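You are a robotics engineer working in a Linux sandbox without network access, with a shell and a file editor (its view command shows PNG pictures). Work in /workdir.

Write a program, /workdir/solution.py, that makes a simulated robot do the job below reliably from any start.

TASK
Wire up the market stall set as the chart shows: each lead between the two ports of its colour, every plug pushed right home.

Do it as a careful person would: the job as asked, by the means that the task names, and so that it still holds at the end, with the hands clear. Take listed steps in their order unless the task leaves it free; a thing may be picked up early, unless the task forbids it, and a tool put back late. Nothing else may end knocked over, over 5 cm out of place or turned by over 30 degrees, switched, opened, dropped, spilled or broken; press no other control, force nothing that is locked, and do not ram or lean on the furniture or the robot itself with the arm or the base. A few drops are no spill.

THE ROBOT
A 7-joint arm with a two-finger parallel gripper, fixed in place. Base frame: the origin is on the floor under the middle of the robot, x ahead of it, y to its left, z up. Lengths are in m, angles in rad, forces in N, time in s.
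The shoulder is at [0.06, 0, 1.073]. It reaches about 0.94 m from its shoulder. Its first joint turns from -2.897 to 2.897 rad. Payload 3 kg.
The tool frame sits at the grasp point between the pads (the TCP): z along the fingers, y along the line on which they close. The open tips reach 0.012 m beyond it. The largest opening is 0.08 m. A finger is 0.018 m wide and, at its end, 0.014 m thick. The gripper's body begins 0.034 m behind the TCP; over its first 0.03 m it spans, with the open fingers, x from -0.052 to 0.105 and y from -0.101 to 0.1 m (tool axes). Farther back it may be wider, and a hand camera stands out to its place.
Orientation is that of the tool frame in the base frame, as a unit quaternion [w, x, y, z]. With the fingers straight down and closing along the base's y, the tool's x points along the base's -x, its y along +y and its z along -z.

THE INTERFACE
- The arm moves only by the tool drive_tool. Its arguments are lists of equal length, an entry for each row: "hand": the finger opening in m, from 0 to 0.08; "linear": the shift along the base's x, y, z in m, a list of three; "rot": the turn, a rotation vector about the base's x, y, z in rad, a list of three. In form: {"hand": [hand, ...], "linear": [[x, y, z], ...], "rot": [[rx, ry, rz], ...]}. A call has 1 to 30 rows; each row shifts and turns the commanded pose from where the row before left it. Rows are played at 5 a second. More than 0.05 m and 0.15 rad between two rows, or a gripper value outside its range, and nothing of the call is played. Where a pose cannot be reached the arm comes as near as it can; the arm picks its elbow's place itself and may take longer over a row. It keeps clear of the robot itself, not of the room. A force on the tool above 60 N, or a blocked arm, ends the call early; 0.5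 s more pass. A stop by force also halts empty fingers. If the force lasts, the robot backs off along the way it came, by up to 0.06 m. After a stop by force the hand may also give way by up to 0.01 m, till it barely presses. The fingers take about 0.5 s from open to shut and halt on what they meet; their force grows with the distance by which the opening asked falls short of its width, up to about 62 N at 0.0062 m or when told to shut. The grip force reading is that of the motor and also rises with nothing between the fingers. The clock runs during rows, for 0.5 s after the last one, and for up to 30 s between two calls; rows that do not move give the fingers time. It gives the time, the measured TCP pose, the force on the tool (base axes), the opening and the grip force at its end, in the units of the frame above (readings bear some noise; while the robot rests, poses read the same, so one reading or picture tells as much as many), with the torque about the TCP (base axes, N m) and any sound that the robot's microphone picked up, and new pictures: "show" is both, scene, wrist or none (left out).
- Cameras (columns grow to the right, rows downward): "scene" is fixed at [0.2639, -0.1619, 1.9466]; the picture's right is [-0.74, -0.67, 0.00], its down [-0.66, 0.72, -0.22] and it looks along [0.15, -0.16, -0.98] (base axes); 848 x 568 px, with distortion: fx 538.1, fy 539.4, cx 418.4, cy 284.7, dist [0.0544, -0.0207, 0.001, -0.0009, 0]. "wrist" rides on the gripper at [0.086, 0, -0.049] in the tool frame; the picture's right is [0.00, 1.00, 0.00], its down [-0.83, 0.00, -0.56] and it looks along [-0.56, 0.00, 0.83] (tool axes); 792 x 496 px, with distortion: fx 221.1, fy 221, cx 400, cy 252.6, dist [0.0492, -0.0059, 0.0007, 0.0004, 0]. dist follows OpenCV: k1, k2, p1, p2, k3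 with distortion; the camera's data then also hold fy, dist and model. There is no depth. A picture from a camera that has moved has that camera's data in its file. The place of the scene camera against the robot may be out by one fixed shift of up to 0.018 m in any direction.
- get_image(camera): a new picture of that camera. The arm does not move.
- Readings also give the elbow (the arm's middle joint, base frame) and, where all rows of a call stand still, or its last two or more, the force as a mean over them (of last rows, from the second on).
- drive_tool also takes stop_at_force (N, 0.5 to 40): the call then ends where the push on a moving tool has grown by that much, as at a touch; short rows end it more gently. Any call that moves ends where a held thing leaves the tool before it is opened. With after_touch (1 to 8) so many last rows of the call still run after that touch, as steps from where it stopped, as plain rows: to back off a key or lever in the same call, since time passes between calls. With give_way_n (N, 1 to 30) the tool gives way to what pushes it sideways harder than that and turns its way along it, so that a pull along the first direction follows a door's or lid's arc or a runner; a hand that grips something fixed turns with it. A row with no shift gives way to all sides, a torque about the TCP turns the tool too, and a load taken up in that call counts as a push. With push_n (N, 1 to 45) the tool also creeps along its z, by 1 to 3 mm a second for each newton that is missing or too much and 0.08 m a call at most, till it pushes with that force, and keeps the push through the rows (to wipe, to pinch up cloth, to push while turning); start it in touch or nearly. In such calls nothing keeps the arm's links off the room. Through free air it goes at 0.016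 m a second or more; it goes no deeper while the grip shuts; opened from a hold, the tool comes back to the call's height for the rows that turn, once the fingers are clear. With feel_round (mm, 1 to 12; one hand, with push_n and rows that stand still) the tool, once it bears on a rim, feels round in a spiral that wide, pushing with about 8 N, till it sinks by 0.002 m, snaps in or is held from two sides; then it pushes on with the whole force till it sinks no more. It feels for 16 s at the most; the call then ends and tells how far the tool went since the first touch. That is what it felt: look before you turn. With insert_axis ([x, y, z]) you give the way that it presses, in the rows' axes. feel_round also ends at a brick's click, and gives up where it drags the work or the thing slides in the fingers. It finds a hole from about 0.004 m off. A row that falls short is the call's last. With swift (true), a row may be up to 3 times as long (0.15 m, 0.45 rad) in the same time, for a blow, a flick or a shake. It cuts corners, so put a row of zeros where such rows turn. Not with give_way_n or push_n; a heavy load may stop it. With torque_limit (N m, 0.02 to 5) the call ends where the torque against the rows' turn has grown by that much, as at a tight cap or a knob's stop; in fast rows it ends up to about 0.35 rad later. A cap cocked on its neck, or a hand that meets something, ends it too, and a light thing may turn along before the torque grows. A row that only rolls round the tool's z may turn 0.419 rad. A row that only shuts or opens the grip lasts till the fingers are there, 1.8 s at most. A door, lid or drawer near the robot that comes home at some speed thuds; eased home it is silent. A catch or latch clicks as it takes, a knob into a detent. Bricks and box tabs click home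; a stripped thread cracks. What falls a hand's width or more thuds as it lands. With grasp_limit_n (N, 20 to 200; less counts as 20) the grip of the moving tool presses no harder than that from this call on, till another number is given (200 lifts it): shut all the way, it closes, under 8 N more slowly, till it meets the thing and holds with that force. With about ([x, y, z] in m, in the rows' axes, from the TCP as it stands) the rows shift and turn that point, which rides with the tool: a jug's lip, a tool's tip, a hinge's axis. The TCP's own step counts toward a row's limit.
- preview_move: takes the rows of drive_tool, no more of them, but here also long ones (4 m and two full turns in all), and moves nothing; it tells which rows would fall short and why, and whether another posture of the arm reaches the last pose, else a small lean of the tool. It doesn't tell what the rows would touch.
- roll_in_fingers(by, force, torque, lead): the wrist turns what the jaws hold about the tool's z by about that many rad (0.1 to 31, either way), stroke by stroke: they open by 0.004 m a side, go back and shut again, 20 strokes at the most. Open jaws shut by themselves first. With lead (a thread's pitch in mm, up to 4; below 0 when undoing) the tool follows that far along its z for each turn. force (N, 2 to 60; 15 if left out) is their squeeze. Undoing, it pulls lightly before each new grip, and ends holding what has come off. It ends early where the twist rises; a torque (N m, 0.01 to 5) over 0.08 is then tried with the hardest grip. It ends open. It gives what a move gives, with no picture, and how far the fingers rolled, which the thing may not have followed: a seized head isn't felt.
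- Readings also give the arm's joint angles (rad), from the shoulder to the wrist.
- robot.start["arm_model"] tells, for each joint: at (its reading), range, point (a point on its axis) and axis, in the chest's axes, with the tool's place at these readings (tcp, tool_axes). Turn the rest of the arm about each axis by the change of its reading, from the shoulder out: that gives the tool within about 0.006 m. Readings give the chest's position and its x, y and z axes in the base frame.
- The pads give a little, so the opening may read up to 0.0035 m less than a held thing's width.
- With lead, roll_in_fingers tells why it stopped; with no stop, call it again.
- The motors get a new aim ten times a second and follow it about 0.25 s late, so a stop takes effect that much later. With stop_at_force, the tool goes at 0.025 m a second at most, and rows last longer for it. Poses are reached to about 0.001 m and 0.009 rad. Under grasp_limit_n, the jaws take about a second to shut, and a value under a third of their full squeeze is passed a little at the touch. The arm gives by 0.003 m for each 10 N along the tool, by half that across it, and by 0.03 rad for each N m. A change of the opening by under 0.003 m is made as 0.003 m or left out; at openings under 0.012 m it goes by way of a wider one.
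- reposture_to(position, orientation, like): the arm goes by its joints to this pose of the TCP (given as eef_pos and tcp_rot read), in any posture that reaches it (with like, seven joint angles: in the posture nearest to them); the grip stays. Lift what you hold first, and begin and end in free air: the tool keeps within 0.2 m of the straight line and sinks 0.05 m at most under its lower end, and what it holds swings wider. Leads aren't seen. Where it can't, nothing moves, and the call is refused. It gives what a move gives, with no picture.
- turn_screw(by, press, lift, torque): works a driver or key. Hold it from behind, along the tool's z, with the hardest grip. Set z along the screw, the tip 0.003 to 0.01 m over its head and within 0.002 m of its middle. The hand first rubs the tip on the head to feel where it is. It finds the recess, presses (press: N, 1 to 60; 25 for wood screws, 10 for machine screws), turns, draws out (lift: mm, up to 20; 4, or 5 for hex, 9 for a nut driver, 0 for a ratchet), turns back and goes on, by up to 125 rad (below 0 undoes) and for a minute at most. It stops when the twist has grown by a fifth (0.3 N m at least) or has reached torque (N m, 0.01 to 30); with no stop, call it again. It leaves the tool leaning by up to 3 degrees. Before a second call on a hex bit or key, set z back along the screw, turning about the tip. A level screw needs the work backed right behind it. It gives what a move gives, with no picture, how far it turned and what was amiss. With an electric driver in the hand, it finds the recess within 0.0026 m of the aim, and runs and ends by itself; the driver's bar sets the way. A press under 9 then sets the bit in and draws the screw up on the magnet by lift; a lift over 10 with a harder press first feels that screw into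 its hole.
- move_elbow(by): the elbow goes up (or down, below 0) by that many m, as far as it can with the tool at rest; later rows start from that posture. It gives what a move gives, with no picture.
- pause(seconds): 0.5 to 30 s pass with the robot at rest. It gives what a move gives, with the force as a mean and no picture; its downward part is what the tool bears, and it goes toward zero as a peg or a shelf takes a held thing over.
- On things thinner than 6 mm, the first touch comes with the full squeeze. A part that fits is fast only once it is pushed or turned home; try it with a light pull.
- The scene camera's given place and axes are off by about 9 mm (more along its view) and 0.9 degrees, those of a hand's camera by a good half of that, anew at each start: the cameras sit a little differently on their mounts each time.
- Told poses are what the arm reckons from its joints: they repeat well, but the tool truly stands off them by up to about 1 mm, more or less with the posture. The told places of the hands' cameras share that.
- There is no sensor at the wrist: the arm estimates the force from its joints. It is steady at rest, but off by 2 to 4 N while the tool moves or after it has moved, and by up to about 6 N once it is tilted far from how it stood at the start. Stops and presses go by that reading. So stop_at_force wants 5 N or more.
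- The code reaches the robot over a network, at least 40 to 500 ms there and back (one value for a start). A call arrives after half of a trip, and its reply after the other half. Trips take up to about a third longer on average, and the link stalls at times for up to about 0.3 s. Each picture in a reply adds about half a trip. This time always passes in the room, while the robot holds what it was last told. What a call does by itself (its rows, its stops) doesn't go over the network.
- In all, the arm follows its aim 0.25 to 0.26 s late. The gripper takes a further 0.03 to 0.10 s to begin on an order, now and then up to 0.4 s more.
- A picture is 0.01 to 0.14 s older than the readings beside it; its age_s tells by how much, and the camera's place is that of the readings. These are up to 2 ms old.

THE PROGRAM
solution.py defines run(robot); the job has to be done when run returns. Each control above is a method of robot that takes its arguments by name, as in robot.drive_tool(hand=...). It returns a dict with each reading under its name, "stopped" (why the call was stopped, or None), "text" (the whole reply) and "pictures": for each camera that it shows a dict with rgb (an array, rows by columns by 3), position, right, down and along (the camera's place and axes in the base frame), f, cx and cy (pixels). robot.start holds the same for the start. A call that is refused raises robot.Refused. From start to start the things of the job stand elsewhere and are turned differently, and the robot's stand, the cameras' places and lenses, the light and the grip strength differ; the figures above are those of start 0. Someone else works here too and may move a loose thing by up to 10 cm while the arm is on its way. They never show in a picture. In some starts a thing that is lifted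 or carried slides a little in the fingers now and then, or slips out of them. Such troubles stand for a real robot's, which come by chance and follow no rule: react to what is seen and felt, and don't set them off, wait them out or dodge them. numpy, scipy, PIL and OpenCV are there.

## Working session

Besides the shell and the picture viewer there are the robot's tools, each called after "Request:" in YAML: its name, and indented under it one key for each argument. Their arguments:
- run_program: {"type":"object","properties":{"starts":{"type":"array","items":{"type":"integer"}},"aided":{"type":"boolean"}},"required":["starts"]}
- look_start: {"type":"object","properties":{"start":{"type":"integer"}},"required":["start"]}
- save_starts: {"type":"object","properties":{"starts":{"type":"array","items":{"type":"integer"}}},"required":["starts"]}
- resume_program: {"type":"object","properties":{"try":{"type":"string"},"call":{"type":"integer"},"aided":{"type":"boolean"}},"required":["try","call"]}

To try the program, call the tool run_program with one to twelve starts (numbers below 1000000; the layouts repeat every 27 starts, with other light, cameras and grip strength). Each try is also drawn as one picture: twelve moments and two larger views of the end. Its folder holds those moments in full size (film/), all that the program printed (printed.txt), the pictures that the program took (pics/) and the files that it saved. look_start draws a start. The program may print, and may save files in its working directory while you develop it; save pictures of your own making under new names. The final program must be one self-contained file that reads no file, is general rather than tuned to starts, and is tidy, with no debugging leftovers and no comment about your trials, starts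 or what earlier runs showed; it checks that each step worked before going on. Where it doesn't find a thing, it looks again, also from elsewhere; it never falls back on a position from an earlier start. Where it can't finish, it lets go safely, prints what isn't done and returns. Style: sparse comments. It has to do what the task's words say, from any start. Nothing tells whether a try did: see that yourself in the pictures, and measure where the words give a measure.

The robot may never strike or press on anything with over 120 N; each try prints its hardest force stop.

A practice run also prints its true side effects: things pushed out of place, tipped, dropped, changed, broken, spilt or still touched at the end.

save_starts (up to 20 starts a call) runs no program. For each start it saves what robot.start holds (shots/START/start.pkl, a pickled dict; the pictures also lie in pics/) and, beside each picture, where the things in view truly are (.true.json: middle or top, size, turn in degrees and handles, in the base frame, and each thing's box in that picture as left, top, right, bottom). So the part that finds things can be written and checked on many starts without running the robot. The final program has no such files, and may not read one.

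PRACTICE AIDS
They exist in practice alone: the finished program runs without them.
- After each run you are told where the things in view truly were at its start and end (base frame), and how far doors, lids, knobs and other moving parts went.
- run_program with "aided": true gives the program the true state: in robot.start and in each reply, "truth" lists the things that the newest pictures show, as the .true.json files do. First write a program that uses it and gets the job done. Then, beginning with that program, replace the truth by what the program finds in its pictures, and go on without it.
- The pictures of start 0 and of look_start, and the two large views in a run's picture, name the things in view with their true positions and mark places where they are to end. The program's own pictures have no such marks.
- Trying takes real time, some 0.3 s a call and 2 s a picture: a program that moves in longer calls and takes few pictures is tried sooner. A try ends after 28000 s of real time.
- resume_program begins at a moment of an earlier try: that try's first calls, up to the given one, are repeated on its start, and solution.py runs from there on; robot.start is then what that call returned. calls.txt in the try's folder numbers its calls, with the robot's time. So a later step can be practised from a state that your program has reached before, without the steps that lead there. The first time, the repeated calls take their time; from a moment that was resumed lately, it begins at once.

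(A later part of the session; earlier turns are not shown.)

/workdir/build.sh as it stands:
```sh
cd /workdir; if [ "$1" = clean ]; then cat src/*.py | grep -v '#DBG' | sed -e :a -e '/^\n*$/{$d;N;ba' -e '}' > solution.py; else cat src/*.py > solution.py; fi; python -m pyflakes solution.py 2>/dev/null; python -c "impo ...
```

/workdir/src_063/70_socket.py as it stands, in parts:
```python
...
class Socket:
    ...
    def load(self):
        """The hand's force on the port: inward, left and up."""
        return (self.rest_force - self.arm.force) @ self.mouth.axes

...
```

```bash
cd /workdir && cat src/65_room.py; sed -n 1,70p runs/067_start5021/dbg.txt | cut -c1-220
```

```text
# ---------------------------------------------------------------- making room

PUSH_OPENING = 0.03
FINGERTIP = np.array([-0.009, -PUSH_OPENING / 2 - 0.012, 0.012])


def hold_pose(plug, hold):
    """The tool's pose when it holds a plug in this way."""
    axes = frame(*plug.angles[:2], hold.roll)
    above = hold.lift + finger_drop(hold.tilt) - plug.kind.height / 2
    return plug.at(hold.along) + above * axes[:, 2], axes @ tool_axes(0.0, hold.tilt)


def best_hold(arm, port, holds, out=0.0, supposed=None, enough=0.005):
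    """The first hold that leaves the hand enough room with the plug so far out, or the best; and that room."""
    def room(hold):
        place, axes = hold_pose(Plug(port.colour, port.at(-BODY / 2 - out), [port.yaw, 0, 0]), hold)
        way_in = place - np.outer([0, 0.02, 0.05], port.axes[:, 0])
        return min(arm.stall.hand_room(way_in, axes, supposed=supposed), arm.reach_left(place, axes) - 0.004,
                   place[2] + (HAND @ axes[2]).min() - arm.stall.level - CABLE, enough)

    best = (-np.inf, None)
    for hold, roll in itertools.product(holds, sorted(KINDS[port.colour].rolls, key=lambda roll: abs(roll - port.roll))):
        if best[0] < enough:
            hold = hold._replace(roll=roll)
            best = max(best, (room(hold), hold))
    return best[::-1]


def has_room(arm, port, margin, supposed=None):
    """Whether a plug can be set into the port and then pressed home."""
    return all(best_hold(arm, port, holds, out, supposed, margin)[1] >= margin
               for holds, out in ((TABLE_HOLDS, KINDS[port.colour].nose - 0.007), (PRESS_HOLDS, 0.0)))


def middle_of(device):
    return np.mean(BODIES[device][0], 0) * [1, 1, 0]


def shifted(port, shift, swing):
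    """A lone port after its device has been shifted, and turned about its middle."""
    middle = middle_of(port.device)
    return port.moved(port.at(*middle) + shift - frame(port.yaw + swing) @ middle, port.yaw + swing)


def at_handle(port, rise=0.0):
    return port.at(*HANDLE) + rise * UP, tool_axes(port.yaw, 0.42) @ turn([0, 0, -np.pi / 2])


class LooseEnd:
    """The drawer or the battery, which may stand so that the hand cannot get at its port or its neighbour's."""

    def __init__(self, scout, port, neighbour):
        self.scout, self.arm, self.stall = scout, scout.arm, scout.stall
        self.port, self.neighbour, self.first = port, neighbour, port.moved(port.place)
        self.middle = middle_of(port.device)
        self.too_heavy, self.moves = False, 0

    def offset(self, pose):
        return pose.at(*self.middle) - self.first.at(*self.middle), wrap(pose.yaw - self.first.yaw)

    def in_place(self, pose, share=1.0):
        shift, swing = self.offset(pose)
        return np.linalg.norm(shift) < share * MOST_SHIFT and abs(swing) < share * MOST_SWING

    def outline(self, pose):
        low, high = BODIES[pose.device][0]
        ticks = [np.linspace(low[i], high[i], 15) for i in (0, 1)]
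        return pose.place + lattice(*ticks, [0.002 - PORT_HEIGHT]) @ pose.axes.T

    def gap_to_others(self, points):
        return self.stall.clearance(points, self.port.moved(None))

    def would_do(self, pose, margin):
        needed = [pose] * (not self.port.home) + [self.neighbour] * (not self.neighbour.home)
        return all(has_room(self.arm, port, margin, pose) for port in needed)

    def plan_push(self, spare, share):
        """The least push on its face, with one fingertip, that makes room even if it then slides on by so much."""
        port, others = self.port, self.port.moved(None)
        low, high = BODIES[port.device][0]
        places = np.linspace(low[1] + 0.02, high[1] - 0.02, 5)
        for way, slant, left in lattice(np.arange(0.006, 0.044, 0.004), (0, -0.35, 0.35), places):
            # A box slides along the push and turns with its moment.
            shift, contact = way * heading(slant), np.array([0, left, 0.025])
            swing = 1.7 * np.cross(contact - self.middle, shift)[2] / np.sum((low - self.middle)[:2] ** 2)
            pose = shifted(port, port.axes @ shift, swing)
            if not self.in_place(pose, share) or self.gap_to_others(self.outline(pose)) < 0.003:
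                continue
            axes = tool_axes(port.yaw + max(swing, 0) + 0.15, 0.75)
            path = [at.at(*contact + [ahead, 0, 0]) - axes @ FINGERTIP
                    for at, ahead in ((port, -0.02), (port, -0.004), (pose, 0.001))]
            if (self.stall.hand_room(path, axes, supposed=others) > 0.005 and self.arm.reach_left(path[2], axes) > 0.01
                    and all(self.would_do(pose.moved(pose.at(slid)), 0.005) for slid in (spare, 0))):
                dbg("push", port.device[0], "%.0f %.1f %.0f %.0f %.0f" % (way * 1e3, slant, left * 1e3, np.degrees(swing), spare * 1e3))  #DBG
                return path, axes, port.axes @ shift, swing
        return None

    def push(self, path, axes, shift, swing):
        arm, port, goal = self.arm, self.port, path[2]
        if not self.scout.travel(path[0], axes, hand=PUSH_OPENING):
            return
        arm.go(path[1], step=0.004)
        for _ in range(10):
            # The arm gives like a spring, so an aim that is never far ahead of it bounds the force.
            start, way = arm.place, goal + arm.aim - 2 * arm.place
            arm.go(start + way * 0.013 / max(np.linalg.norm(way), 0.013), step=0.0015, stop_at_force=35)
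            if min((goal - arm.place) @ shift / 4, (arm.place - start) @ shift) < 0.0005 * np.linalg.norm(shift):
                break
        share = np.clip(1 - (goal - arm.place) @ shift / (shift @ shift), 0, 2)
        self.too_heavy = share < 0.3 and np.linalg.norm(arm.force) > 20
        arm.go(arm.place - 0.015 * port.axes[:, 0], step=0.01)
        pose = shifted(port, share * shift, share * swing)
        self.stall.put(port, pose.place, pose.yaw)
        if port.filled:
            self.scout.seated(port, [self.scout.look_at_seat(port, left) for left in (0.03, -0.07)])
        else:
            self.scout.look_at_port(port)

    def plan_slide(self):
        """The least move of the battery by its handle, sideways first, that makes room."""
        axes = self.stall.axes
        moves = lattice(np.arange(-8, 8) * 0.01, np.arange(-9, 1) * 0.01, np.arange(-4, 11) * 0.07)
        effort = np.column_stack([np.hypot(moves[:, 0], moves[:, 1]) / MOST_SHIFT, np.abs(moves[:, 2]) / MOST_SWING])
        for ahead, left, swing in moves[np.argsort(np.linalg.norm(effort, 3, axis=1))]:
            pose = shifted(self.port, axes @ [ahead, left, 0], swing)
            outline = self.outline(pose)
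            behind, beside, _ = np.abs(self.neighbour.local(outline)).max(0)
            astray = (shifted(pose, axes @ [error, 0.008, 0], 0) for error in (0.008, -0.008))
            if (behind < 0.29 and beside < 0.34 and self.gap_to_others(outline) > 0.01
                    and all(self.would_do(other, 0.005) for other in astray)):
                dbg("slide", ahead, left, np.degrees(swing))  #DBG
                return [shifted(self.port, axes @ [0, left, 0], swing), pose]
        return None

    def drag(self, path, swing):
        """A handle that lags behind the turn prises the fingers apart; the hand turns farther by that lag."""
        arm, square, lag = self.arm, self.arm.width, 0.0
        place, axes = path[-1]
        for _ in range(8):
            arrived = arm.follow(path, step=0.004, swing=0.035, rest=2)
            allowed, lag = lag, np.copysign(np.arctan((arm.width - square) / 0.021), swing)
            if not arrived or abs(lag - allowed) < 0.05 or abs(lag) > 0.95:
                break
            path = [(place + (arm.aim - arm.place) * [1, 1, 0], axes @ turn([0, 0, -lag]))]
        return lag

    def slide(self, poses):
        """Slides the battery by its handle through the given poses of its port."""
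        arm, port = self.arm, self.port

        def above(place, axes):
            return [(place - 0.06 * axes[:, 2], axes), (place + 0.13 * UP - 0.1 * self.stall.axes[:, 0], axes)]

        place, axes = at_handle(port)
        way_in = above(place, axes)[::-1]
        if not arm.can_follow(way_in + [at_handle(pose) for pose in [port] + poses]):
            self.scout.unwind(place)
        if arm.follow(way_in, hand=0.045) and arm.go(place, step=0.01, stop_at_force=10):
            arm.shut(FULL_SQUEEZE)
            if 0.01 < arm.width < 0.022:
                # Bearing part of its weight keeps it from tipping.
                lag = self.drag([at_handle(pose, 0.006) for pose in [port] + poses], wrap(poses[-1].yaw - port.yaw))
                yaw = bearing(np.cross(UP, arm.axes[:, 0])) - lag
                self.stall.put(port, np.r_[(arm.place - frame(yaw) @ HANDLE)[:2], port.place[2]], yaw)
                arm.go(np.r_[arm.place[:2], place[2]], arm.axes, step=0.002)
            arm.go(hand=0.045, rest=2)
        arm.follow(above(arm.aim, arm.aim_axes) + [(self.neighbour.at(-0.1, -0.14, 0.24), tool_axes(port.yaw, 0.1))])

    def move_aside(self):
        """A short push comes first, then the battery's handle, and a long push only where there is no other way."""
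        by_handle = self.port.device == "battery" and self.arm.reach_left(*at_handle(self.port)) > 0.003
        for spare, share in [(0.014, 0.75), (0.004, 1.05)][:2 - by_handle]:
            if not self.too_heavy and (plan := self.plan_push(spare, share)):
                self.push(*plan)
                return True
        if not (by_handle and self.scout.look_at_battery()):
            return False
        if poses := self.plan_slide():
            self.slide(poses)
        self.scout.look_at_port(self.port)
        return True

    def make_room(self):
        """Moves it as little as it takes; False if it was left as it stood."""
        before = self.moves
        while self.moves < min(before + 3, 8) and not self.would_do(self.port, 0.003) and self.move_aside():
            self.moves += 1
        return self.moves > before

    def put_back(self):
        """Brings the battery back near its first pose, if it had to go far."""
        for _ in range(3):
            if self.in_place(self.port) or not self.scout.look_at_battery():
                return
            shift, swing = self.offset(self.port)
            shift *= min(1, 0.7 * MOST_SHIFT / max(np.linalg.norm(shift), 1e-6))
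            self.slide([shifted(self.first, shift, np.clip(swing, -0.75 * MOST_SWING, 0.75 * MOST_SWING))])
            self.scout.look_at_battery()


   #1 t=1.9 [ 0.5027 -0.0587  1.1245] err [-0.3 -0.1 -0.2] F [-0.35  0.3  -0.02] w 0.0799 0.1 P  
   #2 t=6.7 [0.5466 0.3796 0.9644] err [0.  0.4 0.5] F [-0.89  0.94 -0.39] w 0.0799 0.0 P  
   #3 t=9.7 [0.275  0.48   0.9138] err [-0.   0.3 -0.1] F [-1.57  0.18 -0.9 ] w 0.0799 0.1 P  
   #4 t=13.7 [0.6315 0.1019 0.9137] err [-0.1 -0.1 -0.2] F [-0.04 -0.66 -1.04] w 0.0799 0.0 P  
   #5 t=15.8 [0.6993 0.166  0.8342] err [-0.1  0.3 -0. ] F [-0.74  0.8  -0.35] w 0.0799 0.1 P  
   #6 t=17.9 [0.6058 0.2505 0.8391] err [-0.1  0.  -0.1] F [-0.57 -0.08 -0.36] w 0.0799 0.0 P  
   #7 t=20.7 [0.6062 0.2445 0.8397] err [0.1 0.3 0.5] F [-1.13  0.49 -1.16] w 0.0799 0.1 P  
   #8 t=23.5 [0.4895 0.3665 0.8745] err [ 0.2 -0.3  0.3] F [-1.11  0.36 -1.59] w 0.0799 0.0 P  
   #9 t=26.2 [0.4876 0.3582 0.8742] err [ 0.5 -0.1 -0. ] F [-1.44  0.36  0.5 ] w 0.0799 0.0 P  
   #10 t=29.0 [0.3712 0.4818 0.8395] err [0.1 0.1 0.3] F [-0.59  0.2  -0.88] w 0.0799 0.0 P  
   #11 t=31.8 [0.3741 0.4779 0.8395] err [-0.2 -0.3  0.3] F [-0.7   0.06 -0.62] w 0.0799 0.0 P  
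   #12 t=34.6 [0.2504 0.5943 0.875 ] err [-0.1  0.1  0.8] F [-0.51 -0.07 -0.25] w 0.0799 0.2 P  
   #13 t=37.4 [0.2535 0.5908 0.8748] err [-0.2  0.   0.6] F [-0.92  0.34 -1.45] w 0.0799 0.0 P  
   #14 t=39.5 [0.1749 0.6896 0.8346] err [0.  0.3 0.4] F [-0.94  0.28 -0.35] w 0.0799 0.1 P  
chart 3.429573 10 10
cal [ 0.00862348  0.00253582  0.00757389  0.00696305 -0.00083955 -0.00912607] [7, 5, 9, 8, 4, 8, 8, 6, 5, 4] [(47, 148), (23, 136), (111, 97), (217, 98), (5, 48), (115, 104), (47, 136), (204, 105), (3, 141), (-5, 49)]
loose orange 5 [-11.9 439.3  39.8] 4.283493361763582
loose red 4 [  54.4 -351.3   40.1] -2.3532190628157954
push b 6 -0.3 -103 3 14
   #15 t=79.2 [0.8325 0.1688 0.8047] err [-0.4  0.2 -0.6] F [-0.2  0.6 -0.3] w 0.03 0.0   
   #16 t=80.9 [0.8446 0.1788 0.8057] err [-0.4 -0.3  0.4] F [-1.3 -0.2  0.4] w 0.03 0.1   
   #17 t=83.5 [0.8506 0.178  0.806 ] err [-6.6 -4.1  0.9] F [-28.4  -9.4   7. ] w 0.0289 0.0   
   #18 t=84.7 [0.8533 0.1767 0.806 ] err [0. 0. 0.] F [-3.   0.2  0.3] w 0.03 0.1  stopped in row 3: the force on the tool passed its limit at 60 N (the readings are from after the stop); the commanded pose is now the me
   #19 t=86.9 [0.8565 0.1753 0.8064] err [0. 0. 0.] F [-1.9  0.   0.5] w 0.03 0.1  stopped in row 7: the force on the tool passed its limit at 60 N (the readings are from after the stop); the commanded pose is now the me
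   #20 t=88.9 [0.857  0.1758 0.8063] err [-3.6 -7.   1. ] F [-21.3 -14.6   4.2] w 0.0296 0.1   
   #21 t=90.4 [0.8576 0.1766 0.8059] err [0. 0. 0.] F [-5.8 -0.6  1.9] w 0.03 0.2  stopped in row 4: the force on the tool passed its limit at 60 N (the readings are from after the stop); the commanded pose is now the me
   #22 t=92.2 [0.8579 0.1769 0.806 ] err [-2.7 -5.9  0.7] F [-21.2 -10.5   5.8] w 0.0292 0.0   
   #23 t=93.9 [0.8469 0.1666 0.8055] err [ 0.3 -0.4 -0.5] F [ 0.   0.6 -0.4] w 0.03 0.2   
   #24 t=98.4 [0.7838 0.1899 0.8379] err [ 1.3 -0.8  0.3] F [-0.42  0.11 -1.02] w 0.0799 0.1 P  
loose red 1 [  52.6 -355.8   40.9] -0.7041117012059654
   #25 t=102.7 [0.7213 0.1922 0.8385] err [ 1.  -0.3 -0. ] F [-1.02  0.14 -1.34] w 0.0799 0.0 P  
loose red 2 [  53.1 -355.6   40.6] -0.8785335450822115
   #26 t=110.3 [0.6233 0.1047 0.8972] err [ 0.9 -0.7 -0.4] F [-1.85  1.35 -1.33] w 0.0799 0.1 P  
  plugs y[ -87. -155.] -21 m1.00 r[ -63. -281.] -33 m1.00 r[-111. -352.] -34 m0.98
   #27 t=125.9 [0.396  0.344  0.8975] err [ 0.9 -0.6 -0.1] F [-0.04 -0.14 -0.79] w 0.0799 0.0 P  
  plugs b[-97. 159.] 9 m1.00 g[-39. 117.] 1 m1.00 g[-44.  30.] -1 m1.00 y[ -86. -156.] -21 m1.00 y[-55. -76.] -21 m1.00
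   #28 t=141.6 [0.1688 0.5832 0.8973] err [ 0.9 -0.7 -0.3] F [-0.05 -0.33  0.21] w 0.0799 0.1 P  
  plugs o[-124.  456.] 15 m1.00 o[-101.  373.] 15 m1.00 b[-97. 158.] 7 m1.00 b[-113.  243.] 13 m1.00
== red 0 t=142
   #29 t=170.5 [0.674  0.1721 0.8522] err [ 1.  -0.6 -0.4] F [-1.74  0.16 -0.95] w 0.0799 0.1 P  
  plugs r[ -63. -281.] -34 m1.00 y[ -87. -156.] -20 m0.99 r[-112. -351.] -34 m0.95
  port 8
   #30 t=175.9 [0.6638 0.2226 0.8134] err [ 0.8 -0.3 -0.2] F [-1.07 -0.5  -1.44] w 0.04 0.1 P  
  plug [ -63.4 -280.7    0.5] [-33.7   0.3   2.6] 0.99
  grips D4 D4 trace 20
   preview every row is in reach
   #31 t=178.6 [0.6648 0.2217 0.7738] err [ 1.  -0.9 -0.1] F [-0.7 -1.  -0.8] w 0.0189 0.0   
   #32 t=180.1 [0.6634 0.2231 0.7536] err [ 0.6 -0.4 -0.4] F [-1.7  0.  -1. ] w 0.0189 0.1   
   #33 t=182.0 [0.6639 0.2229 0.7538] err [ 1.1 -0.6 -0.2] F [-0.97  1.08 -0.86] w 0.0111 29.9   
   #34 t=187.2 [0.6956 0.208  0.824 ] err [ 1.  -0.4  0.1] F [-1.66 -0.07 -0.19] w 0.0111 30.1 P  
  sight [[0.03, 0.11], [0.02, 0.01], [0.12, 0.01]] [[1.7, 0.4, -0.4]]
  held [ 0.04 -0.61  0.58] [-1.5 -2.9] 0.66
   #35 t=191.2 [0.6797 0.2486 0.7878] err [ 0.4 -0.5 -0.1] F [-1.2  0.4 -1. ] w 0.0111 30.5   
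   #36 t=192.3 [0.6837 0.2521 0.7877] err [ 0.9 -0.8 -0.3] F [-1.1 -0.5 -0.5] w 0.0111 30.3   
      d=-3.0 [-2.8 -0.8 -0.3] -0.1 0.7 0.3 
   #37 t=193.4 [0.6865 0.2551 0.7876] err [ 0.8 -1.3 -0.5] F [-1.4 -0.9 -1.2] w 0.0111 30.2   
      d=1.7 [ 1.3 -0.4 -0.4] 0.5 0.1 0.7 
   #38 t=194.4 [0.687  0.2561 0.7876] err [ 0.1 -1.5 -0.5] F [-3.8 -2.3 -0.4] w 0.0111 29.8   
      d=3.4 [ 2.4 -0.  -0.2] 3.2 -0.6 -0.1 
   #39 t=195.3 [0.6874 0.2568 0.7876] err [-0.8 -1.9 -0.5] F [-6.9 -3.6  0.9] w 0.0111 30.3   
      d=5.1 [ 3.2  0.2 -0.2] 6.3 -1.7 -1.4 
   #40 t=196.2 [0.6879 0.258  0.7877] err [-2.2 -2.5 -0.4] F [-9.  -4.9  0.7] w 0.0111 29.9   
      d=7.7 [ 4.3  0.8 -0.1] 8.8 -2.2 -1.2 
   #41 t=197.1 [0.6891 0.2588 0.7878] err [-2.8 -3.5 -0.3] F [-12.5  -7.9   1.5] w 0.0111 29.2   
      d=10.3 [ 5.8  0.6 -0. ] 13.4 -2.5 -2.0 
   #42 t=198.1 [0.6906 0.2603 0.7877] err [-3.2 -3.8 -0.4] F [-14.5  -9.    1.8] w 0.0111 30.7   
      d=12.9 [ 7.9  0.6 -0.3] 15.6 -3.1 -2.3 
   #43 t=199.0 [0.6922 0.2617 0.7879] err [-3.5 -4.2 -0.2] F [-15.3 -10.7   1.3] w 0.0111 30.3   {'heard': 'snap'}
      d=15.5 [10.   0.5 -0. ] 17.3 -2.4 -1.8 snap
   #44 t=199.9 [0.6922 0.2617 0.7879] err [-5.4 -6.  -0.2] F [-23.2 -14.6   2.8] w 0.0111 30.3   
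```

```bash
cd /workdir && sh build.sh clean && cmp solution.py clean_064.py && echo same && grep -c "DBG\|dbg" solution.py; python - <<'E'
import os,re
used={int(re.search(r'start(\d+)',d).group(1)) for d in os.listdir('runs') if 'start' in d}
c=[6021+l for l in (0,1,2,3,4,6,10,11,12,16,17,20,22)]
print(6021%27,c,[x for x in c if x in used], [x for x in c if os.path.exists('shots/%d'%x)])
E
```

```text
2007 solution.py
same
0
0 [6021, 6022, 6023, 6024, 6025, 6027, 6031, 6032, 6033, 6037, 6038, 6041, 6043] [] []
```

Request:
run_program:
  starts: [6021,6022,6023,6024,6025,6027,6031,6032,6033,6037,6038,6041]

```text
start 6021: the program ran to its end; ended at 895 s after 288 calls; force stops 0; side effects: none; picture: runs/068_start6021/film.png
truly, at the start (base frame, m): orange lead middle [0.664, 0.026, 0.748]; orange plug middle [0.783, -0.006, 0.751], turned -122.0 degrees; orange plug middle [0.74, -0.081, 0.752], turned -129.0 degrees; blue lead middle [0.637, -0.022, 0.746]; blue plug middle [0.708, -0.128, 0.749], turned -168.0 degrees; blue plug middle [0.623, -0.145, 0.749], turned -162.0 degrees; green lead middle [0.433, -0.211, 0.746]; green plug middle [0.559, -0.202, 0.749], turned -106.0 degrees; green plug middle [0.536, -0.285, 0.749], turned -106.0 degrees; yellow lead middle [0.277, -0.36, 0.746]; yellow plug middle [0.404, -0.348, 0.751], turned -104.0 degrees; yellow plug middle [0.382, -0.432, 0.751], turned -104.0 degrees; red lead middle [0.189, -0.217, 0.744]; red plug middle [0.307, -0.262, 0.75], turned -131.0 degrees; red plug middle [0.251, -0.327, 0.75], turned -130.0 degrees
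truly, at the end (base frame, m): orange lead middle [0.731, -0.01, 0.762]; orange plug middle [0.858, -0.04, 0.784], turned -126.0 degrees; orange plug middle [0.775, -0.139, 0.784], turned -139.0 degrees; blue lead middle [0.612, -0.127, 0.765]; blue plug middle [0.728, -0.177, 0.784], turned -140.0 degrees; blue plug middle [0.644, -0.254, 0.784], turned -140.0 degrees; green lead middle [0.456, -0.268, 0.764]; green plug middle [0.599, -0.294, 0.784], turned -139.0 degrees; green plug middle [0.46, -0.41, 0.784], turned -139.0 degrees; yellow lead middle [0.397, -0.329, 0.758]; yellow plug middle [0.554, -0.334, 0.783], turned -139.0 degrees; yellow plug middle [0.382, -0.481, 0.784], turned -139.0 degrees; red lead middle [0.235, -0.503, 0.763]; red plug middle [0.336, -0.519, 0.784], turned -139.0 degrees; red plug middle [0.308, -0.632, 0.784], turned -145.0 degrees; battery pack middle [0.339, -0.749, 0.827], turned -146.0 degrees

start 6022: the program ran to its end; ended at 772 s after 248 calls; force stops 0; side effects: none; picture: runs/068_start6022/film.png
truly, at the start (base frame, m): orange lead middle [0.633, 0.212, 0.745]; orange plug middle [0.722, 0.142, 0.75], turned -133.0 degrees; orange plug middle [0.664, 0.079, 0.75], turned -133.0 degrees; blue lead middle [0.48, 0.114, 0.745]; blue plug middle [0.602, 0.143, 0.747], turned -96.0 degrees; blue plug middle [0.593, 0.058, 0.747], turned -96.0 degrees; green lead middle [0.531, 0.025, 0.749]; green plug middle [0.655, 0.003, 0.747], turned -122.0 degrees; green plug middle [0.61, -0.07, 0.747], turned -122.0 degrees; yellow lead middle [0.361, -0.141, 0.745]; yellow plug middle [0.5, -0.123, 0.75], turned -103.0 degrees; yellow plug middle [0.454, -0.211, 0.75], turned -97.0 degrees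; red lead middle [0.295, -0.229, 0.746]; red plug middle [0.411, -0.176, 0.748], turned -84.0 degrees; red plug middle [0.415, -0.262, 0.748], turned -87.0 degrees
truly, at the end (base frame, m): orange lead middle [0.728, 0.249, 0.761]; orange plug middle [0.84, 0.226, 0.782], turned -116.0 degrees; orange plug middle [0.783, 0.114, 0.782], turned -121.0 degrees; blue lead middle [0.622, 0.079, 0.762]; blue plug middle [0.751, 0.063, 0.782], turned -121.0 degrees; blue plug middle [0.69, -0.028, 0.782], turned -125.0 degrees; green lead middle [0.516, -0.106, 0.764]; green plug middle [0.656, -0.077, 0.782], turned -125.0 degrees; green plug middle [0.57, -0.243, 0.782], turned -121.0 degrees; yellow lead middle [0.479, -0.177, 0.76]; yellow plug middle [0.623, -0.128, 0.782], turned -124.0 degrees; yellow plug middle [0.519, -0.334, 0.782], turned -121.0 degrees; red lead middle [0.363, -0.363, 0.761]; red plug middle [0.487, -0.385, 0.782], turned -120.0 degrees; red plug middle [0.435, -0.467, 0.782], turned -132.0 degrees; battery pack middle [0.493, -0.573, 0.826], turned -132.0 degrees

start 6023: the program ran to its end; ended at 1062 s after 450 calls; force stops 0; side effects: none; picture: runs/068_start6023/film.png
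truly, at the start (base frame, m): orange lead middle [0.576, 0.464, 0.749]; orange plug middle [0.703, 0.462, 0.754], turned -111.0 degrees; orange plug middle [0.673, 0.381, 0.754], turned -111.0 degrees; blue lead middle [0.534, 0.227, 0.749]; blue plug middle [0.634, 0.303, 0.751], turned -72.0 degrees; blue plug middle [0.66, 0.221, 0.751], turned -72.0 degrees; green lead middle [0.557, 0.046, 0.749]; green plug middle [0.669, 0.105, 0.751], turned -82.0 degrees; green plug middle [0.68, 0.019, 0.751], turned -82.0 degrees; yellow lead middle [0.572, -0.078, 0.749]; yellow plug middle [0.695, -0.046, 0.754], turned -95.0 degrees; yellow plug middle [0.687, -0.132, 0.754], turned -95.0 degrees; red lead middle [0.507, -0.255, 0.749]; red plug middle [0.605, -0.176, 0.752], turned -71.0 degrees; red plug middle [0.633, -0.257, 0.752], turned -71.0 degrees
truly, at the end (base frame, m): orange lead middle [0.649, 0.399, 0.765]; orange plug middle [0.752, 0.471, 0.786], turned -91.0 degrees; orange plug middle [0.778, 0.332, 0.787], turned -97.0 degrees; blue lead middle [0.648, 0.225, 0.766]; blue plug middle [0.77, 0.272, 0.786], turned -96.0 degrees; blue plug middle [0.757, 0.158, 0.786], turned -96.0 degrees; green lead middle [0.63, 0.022, 0.765]; green plug middle [0.751, 0.098, 0.786], turned -96.0 degrees; green plug middle [0.732, -0.081, 0.786], turned -97.0 degrees; yellow lead middle [0.629, -0.054, 0.767]; yellow plug middle [0.747, 0.038, 0.786], turned -96.0 degrees; yellow plug middle [0.723, -0.186, 0.786], turned -97.0 degrees; red lead middle [0.638, -0.307, 0.765]; red plug middle [0.714, -0.245, 0.786], turned -96.0 degrees; red plug middle [0.785, -0.347, 0.786], turned -97.0 degrees; battery pack middle [0.892, -0.404, 0.83], turned -99.0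 degrees

start 6024: the program ran to its end; ended at 781 s after 335 calls; force stops 0; side effects: none; picture: runs/068_start6024/film.png
truly, at the start (base frame, m): orange lead middle [0.38, 0.268, 0.733]; orange plug middle [0.492, 0.33, 0.739], turned -81.0 degrees; orange plug middle [0.505, 0.245, 0.739], turned -81.0 degrees; blue lead middle [0.465, 0.239, 0.734]; blue plug middle [0.577, 0.296, 0.736], turned -83.0 degrees; blue plug middle [0.587, 0.21, 0.736], turned -83.0 degrees; green lead middle [0.416, -0.022, 0.736]; green plug middle [0.499, 0.068, 0.736], turned -64.0 degrees; green plug middle [0.545, -0.007, 0.737], turned -67.0 degrees; yellow lead middle [0.412, -0.044, 0.734]; yellow plug middle [0.542, -0.077, 0.739], turned -124.0 degrees; yellow plug middle [0.48, -0.14, 0.739], turned -117.0 degrees; red lead middle [0.402, -0.179, 0.734]; red plug middle [0.525, -0.205, 0.737], turned -122.0 degrees; red plug middle [0.479, -0.278, 0.737], turned -122.0 degrees; stall till middle [0.746, 0.03, 0.86], turned -104.0 degrees
truly, at the end (base frame, m): orange lead middle [0.602, 0.376, 0.75]; orange plug middle [0.73, 0.415, 0.771], turned -101.0 degrees; orange plug middle [0.702, 0.283, 0.771], turned -104.0 degrees; blue lead middle [0.559, 0.196, 0.752]; blue plug middle [0.685, 0.225, 0.772], turned -104.0 degrees; blue plug middle [0.658, 0.114, 0.771], turned -104.0 degrees; green lead middle [0.513, -0.007, 0.751]; green plug middle [0.644, 0.055, 0.771], turned -103.0 degrees; green plug middle [0.601, -0.12, 0.771], turned -104.0 degrees; yellow lead middle [0.499, -0.087, 0.75]; yellow plug middle [0.631, -0.004, 0.771], turned -103.0 degrees; yellow plug middle [0.577, -0.222, 0.772], turned -104.0 degrees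; red lead middle [0.432, -0.291, 0.751]; red plug middle [0.562, -0.28, 0.772], turned -104.0 degrees; red plug middle [0.525, -0.366, 0.771], turned -108.0 degrees; stall till middle [0.746, 0.03, 0.86], turned -104.0 degrees

start 6025: the program ran to its end; ended at 714 s after 276 calls; force stops 0; side effects: none; picture: runs/068_start6025/film.png
truly, at the start (base frame, m): orange lead middle [0.536, 0.57, 0.746]; orange plug middle [0.651, 0.515, 0.751], turned -135.0 degrees; orange plug middle [0.589, 0.455, 0.751], turned -136.0 degrees; blue lead middle [0.551, 0.403, 0.75]; blue plug middle [0.664, 0.442, 0.749], turned -87.0 degrees; blue plug middle [0.669, 0.356, 0.749], turned -87.0 degrees; green lead middle [0.453, 0.237, 0.746]; green plug middle [0.579, 0.232, 0.749], turned -112.0 degrees; green plug middle [0.547, 0.152, 0.749], turned -112.0 degrees; yellow lead middle [0.479, 0.001, 0.746]; yellow plug middle [0.6, 0.038, 0.751], turned -93.0 degrees; yellow plug middle [0.596, -0.048, 0.751], turned -93.0 degrees; red lead middle [0.381, -0.04, 0.747]; red plug middle [0.496, -0.092, 0.75], turned -135.0 degrees; red plug middle [0.435, -0.154, 0.75], turned -135.0 degrees; battery pack middle [0.749, -0.321, 0.827], turned -86.0 degrees
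truly, at the end (base frame, m): orange lead middle [0.62, 0.472, 0.762]; orange plug middle [0.756, 0.52, 0.784], turned -90.0 degrees; orange plug middle [0.712, 0.386, 0.784], turned -97.0 degrees; blue lead middle [0.585, 0.29, 0.768]; blue plug middle [0.703, 0.326, 0.784], turned -97.0 degrees; blue plug middle [0.69, 0.212, 0.783], turned -97.0 degrees; green lead middle [0.562, 0.075, 0.763]; green plug middle [0.683, 0.153, 0.783], turned -97.0 degrees; green plug middle [0.662, -0.026, 0.784], turned -97.0 degrees; yellow lead middle [0.557, -0.006, 0.762]; yellow plug middle [0.678, 0.092, 0.784], turned -96.0 degrees; yellow plug middle [0.652, -0.131, 0.784], turned -97.0 degrees; red lead middle [0.522, -0.237, 0.763]; red plug middle [0.643, -0.19, 0.784], turned -97.0 degrees; red plug middle [0.632, -0.29, 0.784], turned -86.0 degrees; stall till middle [0.788, 0.14, 0.873], turned -97.0 degrees

start 6027: the program ran to its end; ended at 749 s after 253 calls; force stops 0; side effects: none; picture: runs/068_start6027/film.png
truly, at the start (base frame, m): orange lead middle [0.561, 0.506, 0.742]; orange plug middle [0.688, 0.495, 0.747], turned -115.0 degrees; orange plug middle [0.652, 0.417, 0.747], turned -115.0 degrees; blue lead middle [0.462, 0.345, 0.742]; blue plug middle [0.585, 0.321, 0.744], turned -121.0 degrees; blue plug middle [0.541, 0.248, 0.744], turned -121.0 degrees; green lead middle [0.446, 0.197, 0.742]; green plug middle [0.571, 0.18, 0.744], turned -118.0 degrees; green plug middle [0.53, 0.104, 0.744], turned -118.0 degrees; yellow lead middle [0.481, -0.031, 0.742]; yellow plug middle [0.603, 0.005, 0.747], turned -94.0 degrees; yellow plug middle [0.598, -0.081, 0.747], turned -94.0 degrees; red lead middle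 [0.33, -0.198, 0.741]; red plug middle [0.428, -0.12, 0.745], turned -72.0 degrees; red plug middle [0.456, -0.202, 0.745], turned -72.0 degrees
truly, at the end (base frame, m): orange lead middle [0.626, 0.451, 0.758]; orange plug middle [0.763, 0.486, 0.779], turned -98.0 degrees; orange plug middle [0.716, 0.362, 0.779], turned -99.0 degrees; blue lead middle [0.583, 0.266, 0.759]; blue plug middle [0.705, 0.303, 0.779], turned -99.0 degrees; blue plug middle [0.688, 0.189, 0.779], turned -99.0 degrees; green lead middle [0.555, 0.056, 0.759]; green plug middle [0.679, 0.13, 0.779], turned -98.0 degrees; green plug middle [0.652, -0.048, 0.779], turned -99.0 degrees; yellow lead middle [0.547, -0.025, 0.757]; yellow plug middle [0.672, 0.07, 0.779], turned -98.0 degrees; yellow plug middle [0.638, -0.152, 0.779], turned -99.0 degrees; red lead middle [0.514, -0.255, 0.759]; red plug middle [0.627, -0.211, 0.779], turned -98.0 degrees; red plug middle [0.632, -0.323, 0.779], turned -105.0 degrees; battery pack middle [0.732, -0.392, 0.823], turned -105.0 degrees

start 6031: the program ran to its end; ended at 914 s after 290 calls; force stops 0; side effects: none; picture: runs/068_start6031/film.png
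truly, at the start (base frame, m): orange lead middle [0.515, 0.455, 0.74]; orange plug middle [0.642, 0.466, 0.745], turned -105.0 degrees; orange plug middle [0.62, 0.383, 0.745], turned -105.0 degrees; blue lead middle [0.511, 0.202, 0.74]; blue plug middle [0.613, 0.276, 0.742], turned -74.0 degrees; blue plug middle [0.637, 0.193, 0.742], turned -74.0 degrees; green lead middle [0.478, 0.062, 0.74]; green plug middle [0.588, 0.124, 0.742], turned -81.0 degrees; green plug middle [0.601, 0.039, 0.742], turned -81.0 degrees; yellow lead middle [0.467, -0.161, 0.74]; yellow plug middle [0.585, -0.135, 0.745], turned -99.0 degrees; yellow plug middle [0.572, -0.22, 0.745], turned -99.0 degrees; red lead middle [0.301, -0.07, 0.737]; red plug middle [0.426, -0.085, 0.743], turned -116.0 degrees; red plug middle [0.386, -0.162, 0.743], turned -117.0 degrees
truly, at the end (base frame, m): orange lead middle [0.589, 0.397, 0.756]; orange plug middle [0.724, 0.44, 0.777], turned -89.0 degrees; orange plug middle [0.684, 0.316, 0.777], turned -98.0 degrees; blue lead middle [0.551, 0.214, 0.757]; blue plug middle [0.673, 0.257, 0.777], turned -98.0 degrees; blue plug middle [0.657, 0.143, 0.777], turned -98.0 degrees; green lead middle [0.525, 0.01, 0.756]; green plug middle [0.649, 0.084, 0.777], turned -98.0 degrees; green plug middle [0.623, -0.095, 0.777], turned -98.0 degrees; yellow lead middle [0.521, -0.073, 0.757]; yellow plug middle [0.642, 0.024, 0.777], turned -98.0 degrees; yellow plug middle [0.61, -0.199, 0.777], turned -98.0 degrees; red lead middle [0.463, -0.298, 0.756]; red plug middle [0.6, -0.258, 0.777], turned -98.0 degrees; red plug middle [0.553, -0.368, 0.777], turned -89.0 degrees; battery pack middle [0.668, -0.406, 0.821], turned -89.0 degrees

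start 6032: the program ran to its end; ended at 626 s after 256 calls; force stops 0; side effects: none; picture: runs/068_start6032/film.png
truly, at the start (base frame, m): orange lead middle [0.665, -0.061, 0.739]; orange plug middle [0.731, -0.171, 0.744], turned -169.0 degrees; orange plug middle [0.646, -0.187, 0.744], turned -169.0 degrees; blue lead middle [0.61, -0.192, 0.739]; blue plug middle [0.706, -0.274, 0.741], turned -151.0 degrees; blue plug middle [0.631, -0.316, 0.741], turned -150.0 degrees; green lead middle [0.335, -0.398, 0.739]; green plug middle [0.463, -0.411, 0.741], turned -116.0 degrees; green plug middle [0.42, -0.489, 0.741], turned -113.0 degrees; yellow lead middle [0.265, -0.458, 0.74]; yellow plug middle [0.348, -0.562, 0.744], turned -155.0 degrees; yellow plug middle [0.268, -0.575, 0.744], turned -156.0 degrees; red lead middle [0.165, -0.505, 0.74]; red plug middle [0.226, -0.609, 0.742], turned -172.0 degrees; red plug middle [0.142, -0.634, 0.742], turned -172.0 degrees
truly, at the end (base frame, m): orange lead middle [0.74, -0.18, 0.755]; orange plug middle [0.865, -0.241, 0.776], turned -139.0 degrees; orange plug middle [0.748, -0.311, 0.776], turned -145.0 degrees; blue lead middle [0.586, -0.283, 0.756]; blue plug middle [0.698, -0.345, 0.776], turned -145.0 degrees; blue plug middle [0.605, -0.412, 0.776], turned -145.0 degrees; green lead middle [0.433, -0.417, 0.756]; green plug middle [0.555, -0.447, 0.776], turned -143.0 degrees; green plug middle [0.41, -0.551, 0.776], turned -146.0 degrees; yellow lead middle [0.348, -0.474, 0.755]; yellow plug middle [0.508, -0.484, 0.776], turned -143.0 degrees; yellow plug middle [0.325, -0.614, 0.776], turned -145.0 degrees; red lead middle [0.212, -0.58, 0.758]; red plug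 middle [0.276, -0.648, 0.776], turned -145.0 degrees; red plug middle [0.191, -0.723, 0.776], turned -144.0 degrees; stall till middle [0.617, -0.532, 0.865], turned -144.0 degrees

start 6033: the program ran to its end; ended at 642 s after 241 calls; force stops 0; side effects: none; picture: runs/068_start6033/film.png
truly, at the start (base frame, m): orange lead middle [0.287, 0.646, 0.752]; orange plug middle [0.405, 0.692, 0.756], turned -89.0 degrees; orange plug middle [0.407, 0.606, 0.756], turned -89.0 degrees; blue lead middle [0.345, 0.53, 0.751]; blue plug middle [0.471, 0.535, 0.754], turned -108.0 degrees; blue plug middle [0.445, 0.453, 0.754], turned -108.0 degrees; green lead middle [0.39, 0.37, 0.751]; green plug middle [0.516, 0.37, 0.754], turned -110.0 degrees; green plug middle [0.487, 0.29, 0.754], turned -110.0 degrees; yellow lead middle [0.394, 0.098, 0.752]; yellow plug middle [0.476, 0.196, 0.756], turned -59.0 degrees; yellow plug middle [0.519, 0.122, 0.756], turned -59.0 degrees; red lead middle [0.42, -0.068, 0.752]; red plug middle [0.532, -0.01, 0.755], turned -82.0 degrees; red plug middle [0.543, -0.095, 0.755], turned -82.0 degrees
truly, at the end (base frame, m): orange lead middle [0.383, 0.595, 0.767]; orange plug middle [0.469, 0.682, 0.789], turned -80.0 degrees; orange plug middle [0.523, 0.563, 0.789], turned -79.0 degrees; blue lead middle [0.43, 0.426, 0.769]; blue plug middle [0.532, 0.505, 0.789], turned -83.0 degrees; blue plug middle [0.554, 0.391, 0.789], turned -79.0 degrees; green lead middle [0.473, 0.221, 0.769]; green plug middle [0.565, 0.332, 0.789], turned -78.0 degrees; green plug middle [0.599, 0.155, 0.789], turned -79.0 degrees; yellow lead middle [0.493, 0.142, 0.767]; yellow plug middle [0.579, 0.273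, 0.789], turned -79.0 degrees; yellow plug middle [0.621, 0.052, 0.789], turned -80.0 degrees; red lead middle [0.535, -0.087, 0.768]; red plug middle [0.63, -0.007, 0.788], turned -79.0 degrees; red plug middle [0.663, -0.105, 0.789], turned -69.0 degrees; battery pack middle [0.784, -0.099, 0.833], turned -68.0 degrees

start 6037: the program ran to its end; ended at 717 s after 292 calls; force stops 0; side effects: none; picture: runs/068_start6037/film.png
truly, at the start (base frame, m): orange lead middle [0.549, 0.432, 0.751]; orange plug middle [0.623, 0.534, 0.755], turned -56.0 degrees; orange plug middle [0.674, 0.463, 0.755], turned -62.0 degrees; blue lead middle [0.537, 0.379, 0.75]; blue plug middle [0.663, 0.392, 0.753], turned -100.0 degrees; blue plug middle [0.64, 0.312, 0.752], turned -103.0 degrees; green lead middle [0.571, 0.119, 0.75]; green plug middle [0.691, 0.157, 0.752], turned -92.0 degrees; green plug middle [0.688, 0.071, 0.752], turned -92.0 degrees; yellow lead middle [0.437, 0.117, 0.748]; yellow plug middle [0.545, 0.183, 0.755], turned -78.0 degrees; yellow plug middle [0.563, 0.099, 0.755], turned -78.0 degrees; red lead middle [0.619, -0.191, 0.75]; red plug middle [0.716, -0.11, 0.753], turned -70.0 degrees; red plug middle [0.745, -0.191, 0.753], turned -70.0 degrees
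truly, at the end (base frame, m): orange lead middle [0.598, 0.502, 0.765]; orange plug middle [0.694, 0.599, 0.787], turned -77.0 degrees; orange plug middle [0.725, 0.473, 0.787], turned -85.0 degrees; blue lead middle [0.618, 0.374, 0.768]; blue plug middle [0.728, 0.413, 0.787], turned -85.0 degrees; blue plug middle [0.731, 0.298, 0.787], turned -87.0 degrees; green lead middle [0.638, 0.142, 0.767]; green plug middle [0.735, 0.238, 0.788], turned -86.0 degrees; green plug middle [0.76, 0.059, 0.787], turned -85.0 degrees; yellow lead middle [0.648, 0.056, 0.765]; yellow plug middle [0.741, 0.177, 0.787], turned -84.0 degrees; yellow plug middle [0.771, -0.045, 0.787], turned -85.0 degrees; red lead middle [0.669, -0.174, 0.766]; red plug middle [0.775, -0.105, 0.787], turned -85.0 degrees; red plug middle [0.793, -0.212, 0.787], turned -85.0 degrees; battery pack middle [0.911, -0.242, 0.831], turned -85.0 degrees

start 6038: the program ran to its end; ended at 704 s after 253 calls; force stops 0; side effects: none; picture: runs/068_start6038/film.png
truly, at the start (base frame, m): orange lead middle [0.474, 0.664, 0.749]; orange plug middle [0.598, 0.634, 0.754], turned -123.0 degrees; orange plug middle [0.551, 0.562, 0.754], turned -123.0 degrees; blue lead middle [0.485, 0.511, 0.749]; blue plug middle [0.61, 0.503, 0.752], turned -114.0 degrees; blue plug middle [0.576, 0.424, 0.752], turned -114.0 degrees; green lead middle [0.445, 0.183, 0.749]; green plug middle [0.54, 0.266, 0.752], turned -69.0 degrees; green plug middle [0.57, 0.185, 0.752], turned -69.0 degrees; yellow lead middle [0.515, 0.068, 0.749]; yellow plug middle [0.636, 0.028, 0.754], turned -128.0 degrees; yellow plug middle [0.584, -0.04, 0.754], turned -128.0 degrees; red lead middle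 [0.359, 0.067, 0.749]; red plug middle [0.483, 0.053, 0.753], turned -116.0 degrees; red plug middle [0.446, -0.025, 0.753], turned -116.0 degrees
truly, at the end (base frame, m): orange lead middle [0.54, 0.57, 0.765]; orange plug middle [0.655, 0.641, 0.787], turned -89.0 degrees; orange plug middle [0.657, 0.498, 0.787], turned -89.0 degrees; blue lead middle [0.541, 0.377, 0.767]; blue plug middle [0.656, 0.438, 0.787], turned -90.0 degrees; blue plug middle [0.658, 0.323, 0.787], turned -89.0 degrees; green lead middle [0.548, 0.172, 0.766]; green plug middle [0.658, 0.263, 0.787], turned -89.0 degrees; green plug middle [0.661, 0.083, 0.787], turned -90.0 degrees; yellow lead middle [0.554, 0.088, 0.766]; yellow plug middle [0.661, 0.203, 0.787], turned -89.0 degrees; yellow plug middle [0.664, -0.022, 0.787], turned -90.0 degrees; red lead middle [0.564, -0.142, 0.767]; red plug middle [0.663, -0.083, 0.787], turned -89.0 degrees; red plug middle [0.694, -0.188, 0.787], turned -100.0 degrees; battery pack middle [0.8, -0.247, 0.831], turned -100.0 degrees

start 6041: the program ran to its end; ended at 636 s after 267 calls; force stops 0; side effects: none; picture: runs/068_start6041/film.png
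truly, at the start (base frame, m): orange lead middle [0.444, 0.516, 0.733]; orange plug middle [0.547, 0.59, 0.738], turned -74.0 degrees; orange plug middle [0.571, 0.508, 0.738], turned -74.0 degrees; blue lead middle [0.506, 0.356, 0.733]; blue plug middle [0.615, 0.419, 0.736], turned -80.0 degrees; blue plug middle [0.63, 0.335, 0.736], turned -80.0 degrees; green lead middle [0.475, 0.165, 0.733]; green plug middle [0.575, 0.242, 0.736], turned -73.0 degrees; green plug middle [0.601, 0.159, 0.736], turned -73.0 degrees; yellow lead middle [0.546, -0.018, 0.734]; yellow plug middle [0.673, 0.0, 0.738], turned -104.0 degrees; yellow plug middle [0.652, -0.084, 0.738], turned -101.0 degrees; red lead middle [0.471, 0.006, 0.733]; red plug middle [0.594, 0.042, 0.737], turned -96.0 degrees; red plug middle [0.586, -0.043, 0.737], turned -95.0 degrees
truly, at the end (base frame, m): orange lead middle [0.56, 0.525, 0.749]; orange plug middle [0.672, 0.603, 0.771], turned -86.0 degrees; orange plug middle [0.681, 0.468, 0.771], turned -86.0 degrees; blue lead middle [0.572, 0.346, 0.751]; blue plug middle [0.683, 0.408, 0.771], turned -86.0 degrees; blue plug middle [0.691, 0.294, 0.771], turned -87.0 degrees; green lead middle [0.59, 0.137, 0.751]; green plug middle [0.695, 0.234, 0.771], turned -86.0 degrees; green plug middle [0.708, 0.054, 0.771], turned -86.0 degrees; yellow lead middle [0.617, 0.023, 0.753]; yellow plug middle [0.701, 0.174, 0.771], turned -85.0 degrees; yellow plug middle [0.717, -0.051, 0.771], turned -86.0 degrees; red lead middle [0.615, -0.151, 0.748]; red plug middle [0.719, -0.111, 0.77], turned -86.0 degrees; red plug middle [0.735, -0.214, 0.77], turned -80.0 degrees; battery pack middle [0.855, -0.233, 0.815], turned -80.0 degrees
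```

```bash
cd /workdir && wc -c runs/068_*/printed.txt && cat > /tmp/chk068.py <<'E'
import numpy as np, glob, pickle, re, os
ends={
6021:[[.858,-.04],[.775,-.139],[.728,-.177],[.644,-.254],[.599,-.294],[.46,-.41],[.554,-.334],[.382,-.481],[.336,-.519],[.308,-.632]],
6022:[[.84,.226],[.783,.114],[.751,.063],[.69,-.028],[.656,-.077],[.57,-.243],[.623,-.128],[.519,-.334],[.487,-.385],[.435,-.467]],
6023:[[.752,.471],[.778,.332],[.77,.272],[.757,.158],[.751,.098],[.732,-.081],[.747,.038],[.723,-.186],[.714,-.245],[.785,-.347]],
6024:[[.73,.415],[.702,.283],[.685,.225],[.658,.114],[.644,.055],[.601,-.12],[.631,-.004],[.577,-.222],[.562,-.28],[.525,-.366]],
6025:[[.756,.52],[.712,.386],[.703,.326],[.69,.212],[.683,.153],[.662,-.026],[.678,.092],[.652,-.131],[.643,-.19],[.632,-.29]],
6027:[[.763,.486],[.716,.362],[.705,.303],[.688,.189],[.679,.13],[.652,-.048],[.672,.07],[.638,-.152],[.627,-.211],[.632,-.323]],
6031:[[.724,.44],[.684,.316],[.673,.257],[.657,.143],[.649,.084],[.623,-.095],[.642,.024],[.61,-.199],[.6,-.258],[.553,-.368]],
6032:[[.865,-.241],[.748,-.311],[.698,-.345],[.605,-.412],[.555,-.447],[.41,-.551],[.508,-.484],[.325,-.614],[.276,-.648],[.191,-.723]],
6033:[[.469,.682],[.523,.563],[.532,.505],[.554,.391],[.565,.332],[.599,.155],[.579,.273],[.621,.052],[.63,-.007],[.663,-.105]],
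6037:[[.694,.599],[.725,.473],[.728,.413],[.731,.298],[.735,.238],[.76,.059],[.741,.177],[.771,-.045],[.775,-.105],[.793,-.212]],
6038:[[.655,.641],[.657,.498],[.656,.438],[.658,.323],[.658,.263],[.661,.083],[.661,.203],[.664,-.022],[.663,-.083],[.694,-.188]],
6041:[[.672,.603],[.681,.468],[.683,.408],[.691,.294],[.695,.234],[.708,.054],[.701,.174],[.717,-.051],[.719,-.111],[.735,-.214]],
}
bat={6021:(.339,-.749,-146),6022:(.493,-.573,-132),6023:(.892,-.404,-99),6025:(.749,-.321,-86),6027:(.732,-.392,-105),6031:(.668,-.406,-89),6033:(.784,-.099,-68),6037:(.911,-.242,-85),6038:(.8,-.247,-100),6041:(.855,-.233,-80)}
def last_truth(d):
    best=None
    for f in sorted(glob.glob(d+'/log*.pkl'))[-2:]:
        for r in pickle.load(open(f,'rb')):
            t=r.get('truth')
            if t: 
                yield t
for s,p in ends.items():
    p=np.array(p)
    refs=[d for d in sorted(glob.glob('runs/06[123]_start*')) if int(d.split('start')[1])%27==s%27 and glob.glob(d+'/log*.pkl')]
    out=''
    if refs:
        pts=[]
        for t in list(last_truth(refs[-1]))[-8:]:
            items=t if isinstance(t,list) else sum([v if isinstance(v,list) else v.get('things',[]) for v in t.values()],[])
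            for it in items:
                if 'plug' in str(it.get('name')): pts.append(it['middle'][:2])
        pts=np.array(pts)
        out=np.round([np.linalg.norm(pts-q,axis=1).min()*1e3 for q in p],1) if len(pts) else 'none'
    b=''
    if s in bat:
        x,y,a=bat[s]; b=round(np.hypot(*(p[-1]-[x,y]))*1e3,1)
    print(s,s%27,refs[-1:] ,out,'plug-battery',b)
E
python /tmp/chk068.py
```

```text
0 runs/068_start6021/printed.txt
0 runs/068_start6022/printed.txt
0 runs/068_start6023/printed.txt
0 runs/068_start6024/printed.txt
0 runs/068_start6025/printed.txt
0 runs/068_start6027/printed.txt
0 runs/068_start6031/printed.txt
0 runs/068_start6032/printed.txt
0 runs/068_start6033/printed.txt
0 runs/068_start6037/printed.txt
0 runs/068_start6038/printed.txt
0 runs/068_start6041/printed.txt
0 totalTraceback (most recent call last):
  File "/tmp/chk068.py", line 33, in <module>
    if 'plug' in str(it.get('name')): pts.append(it['middle'][:2])
                                                 ~~^^^^^^^^^^
KeyError: 'middle'
```

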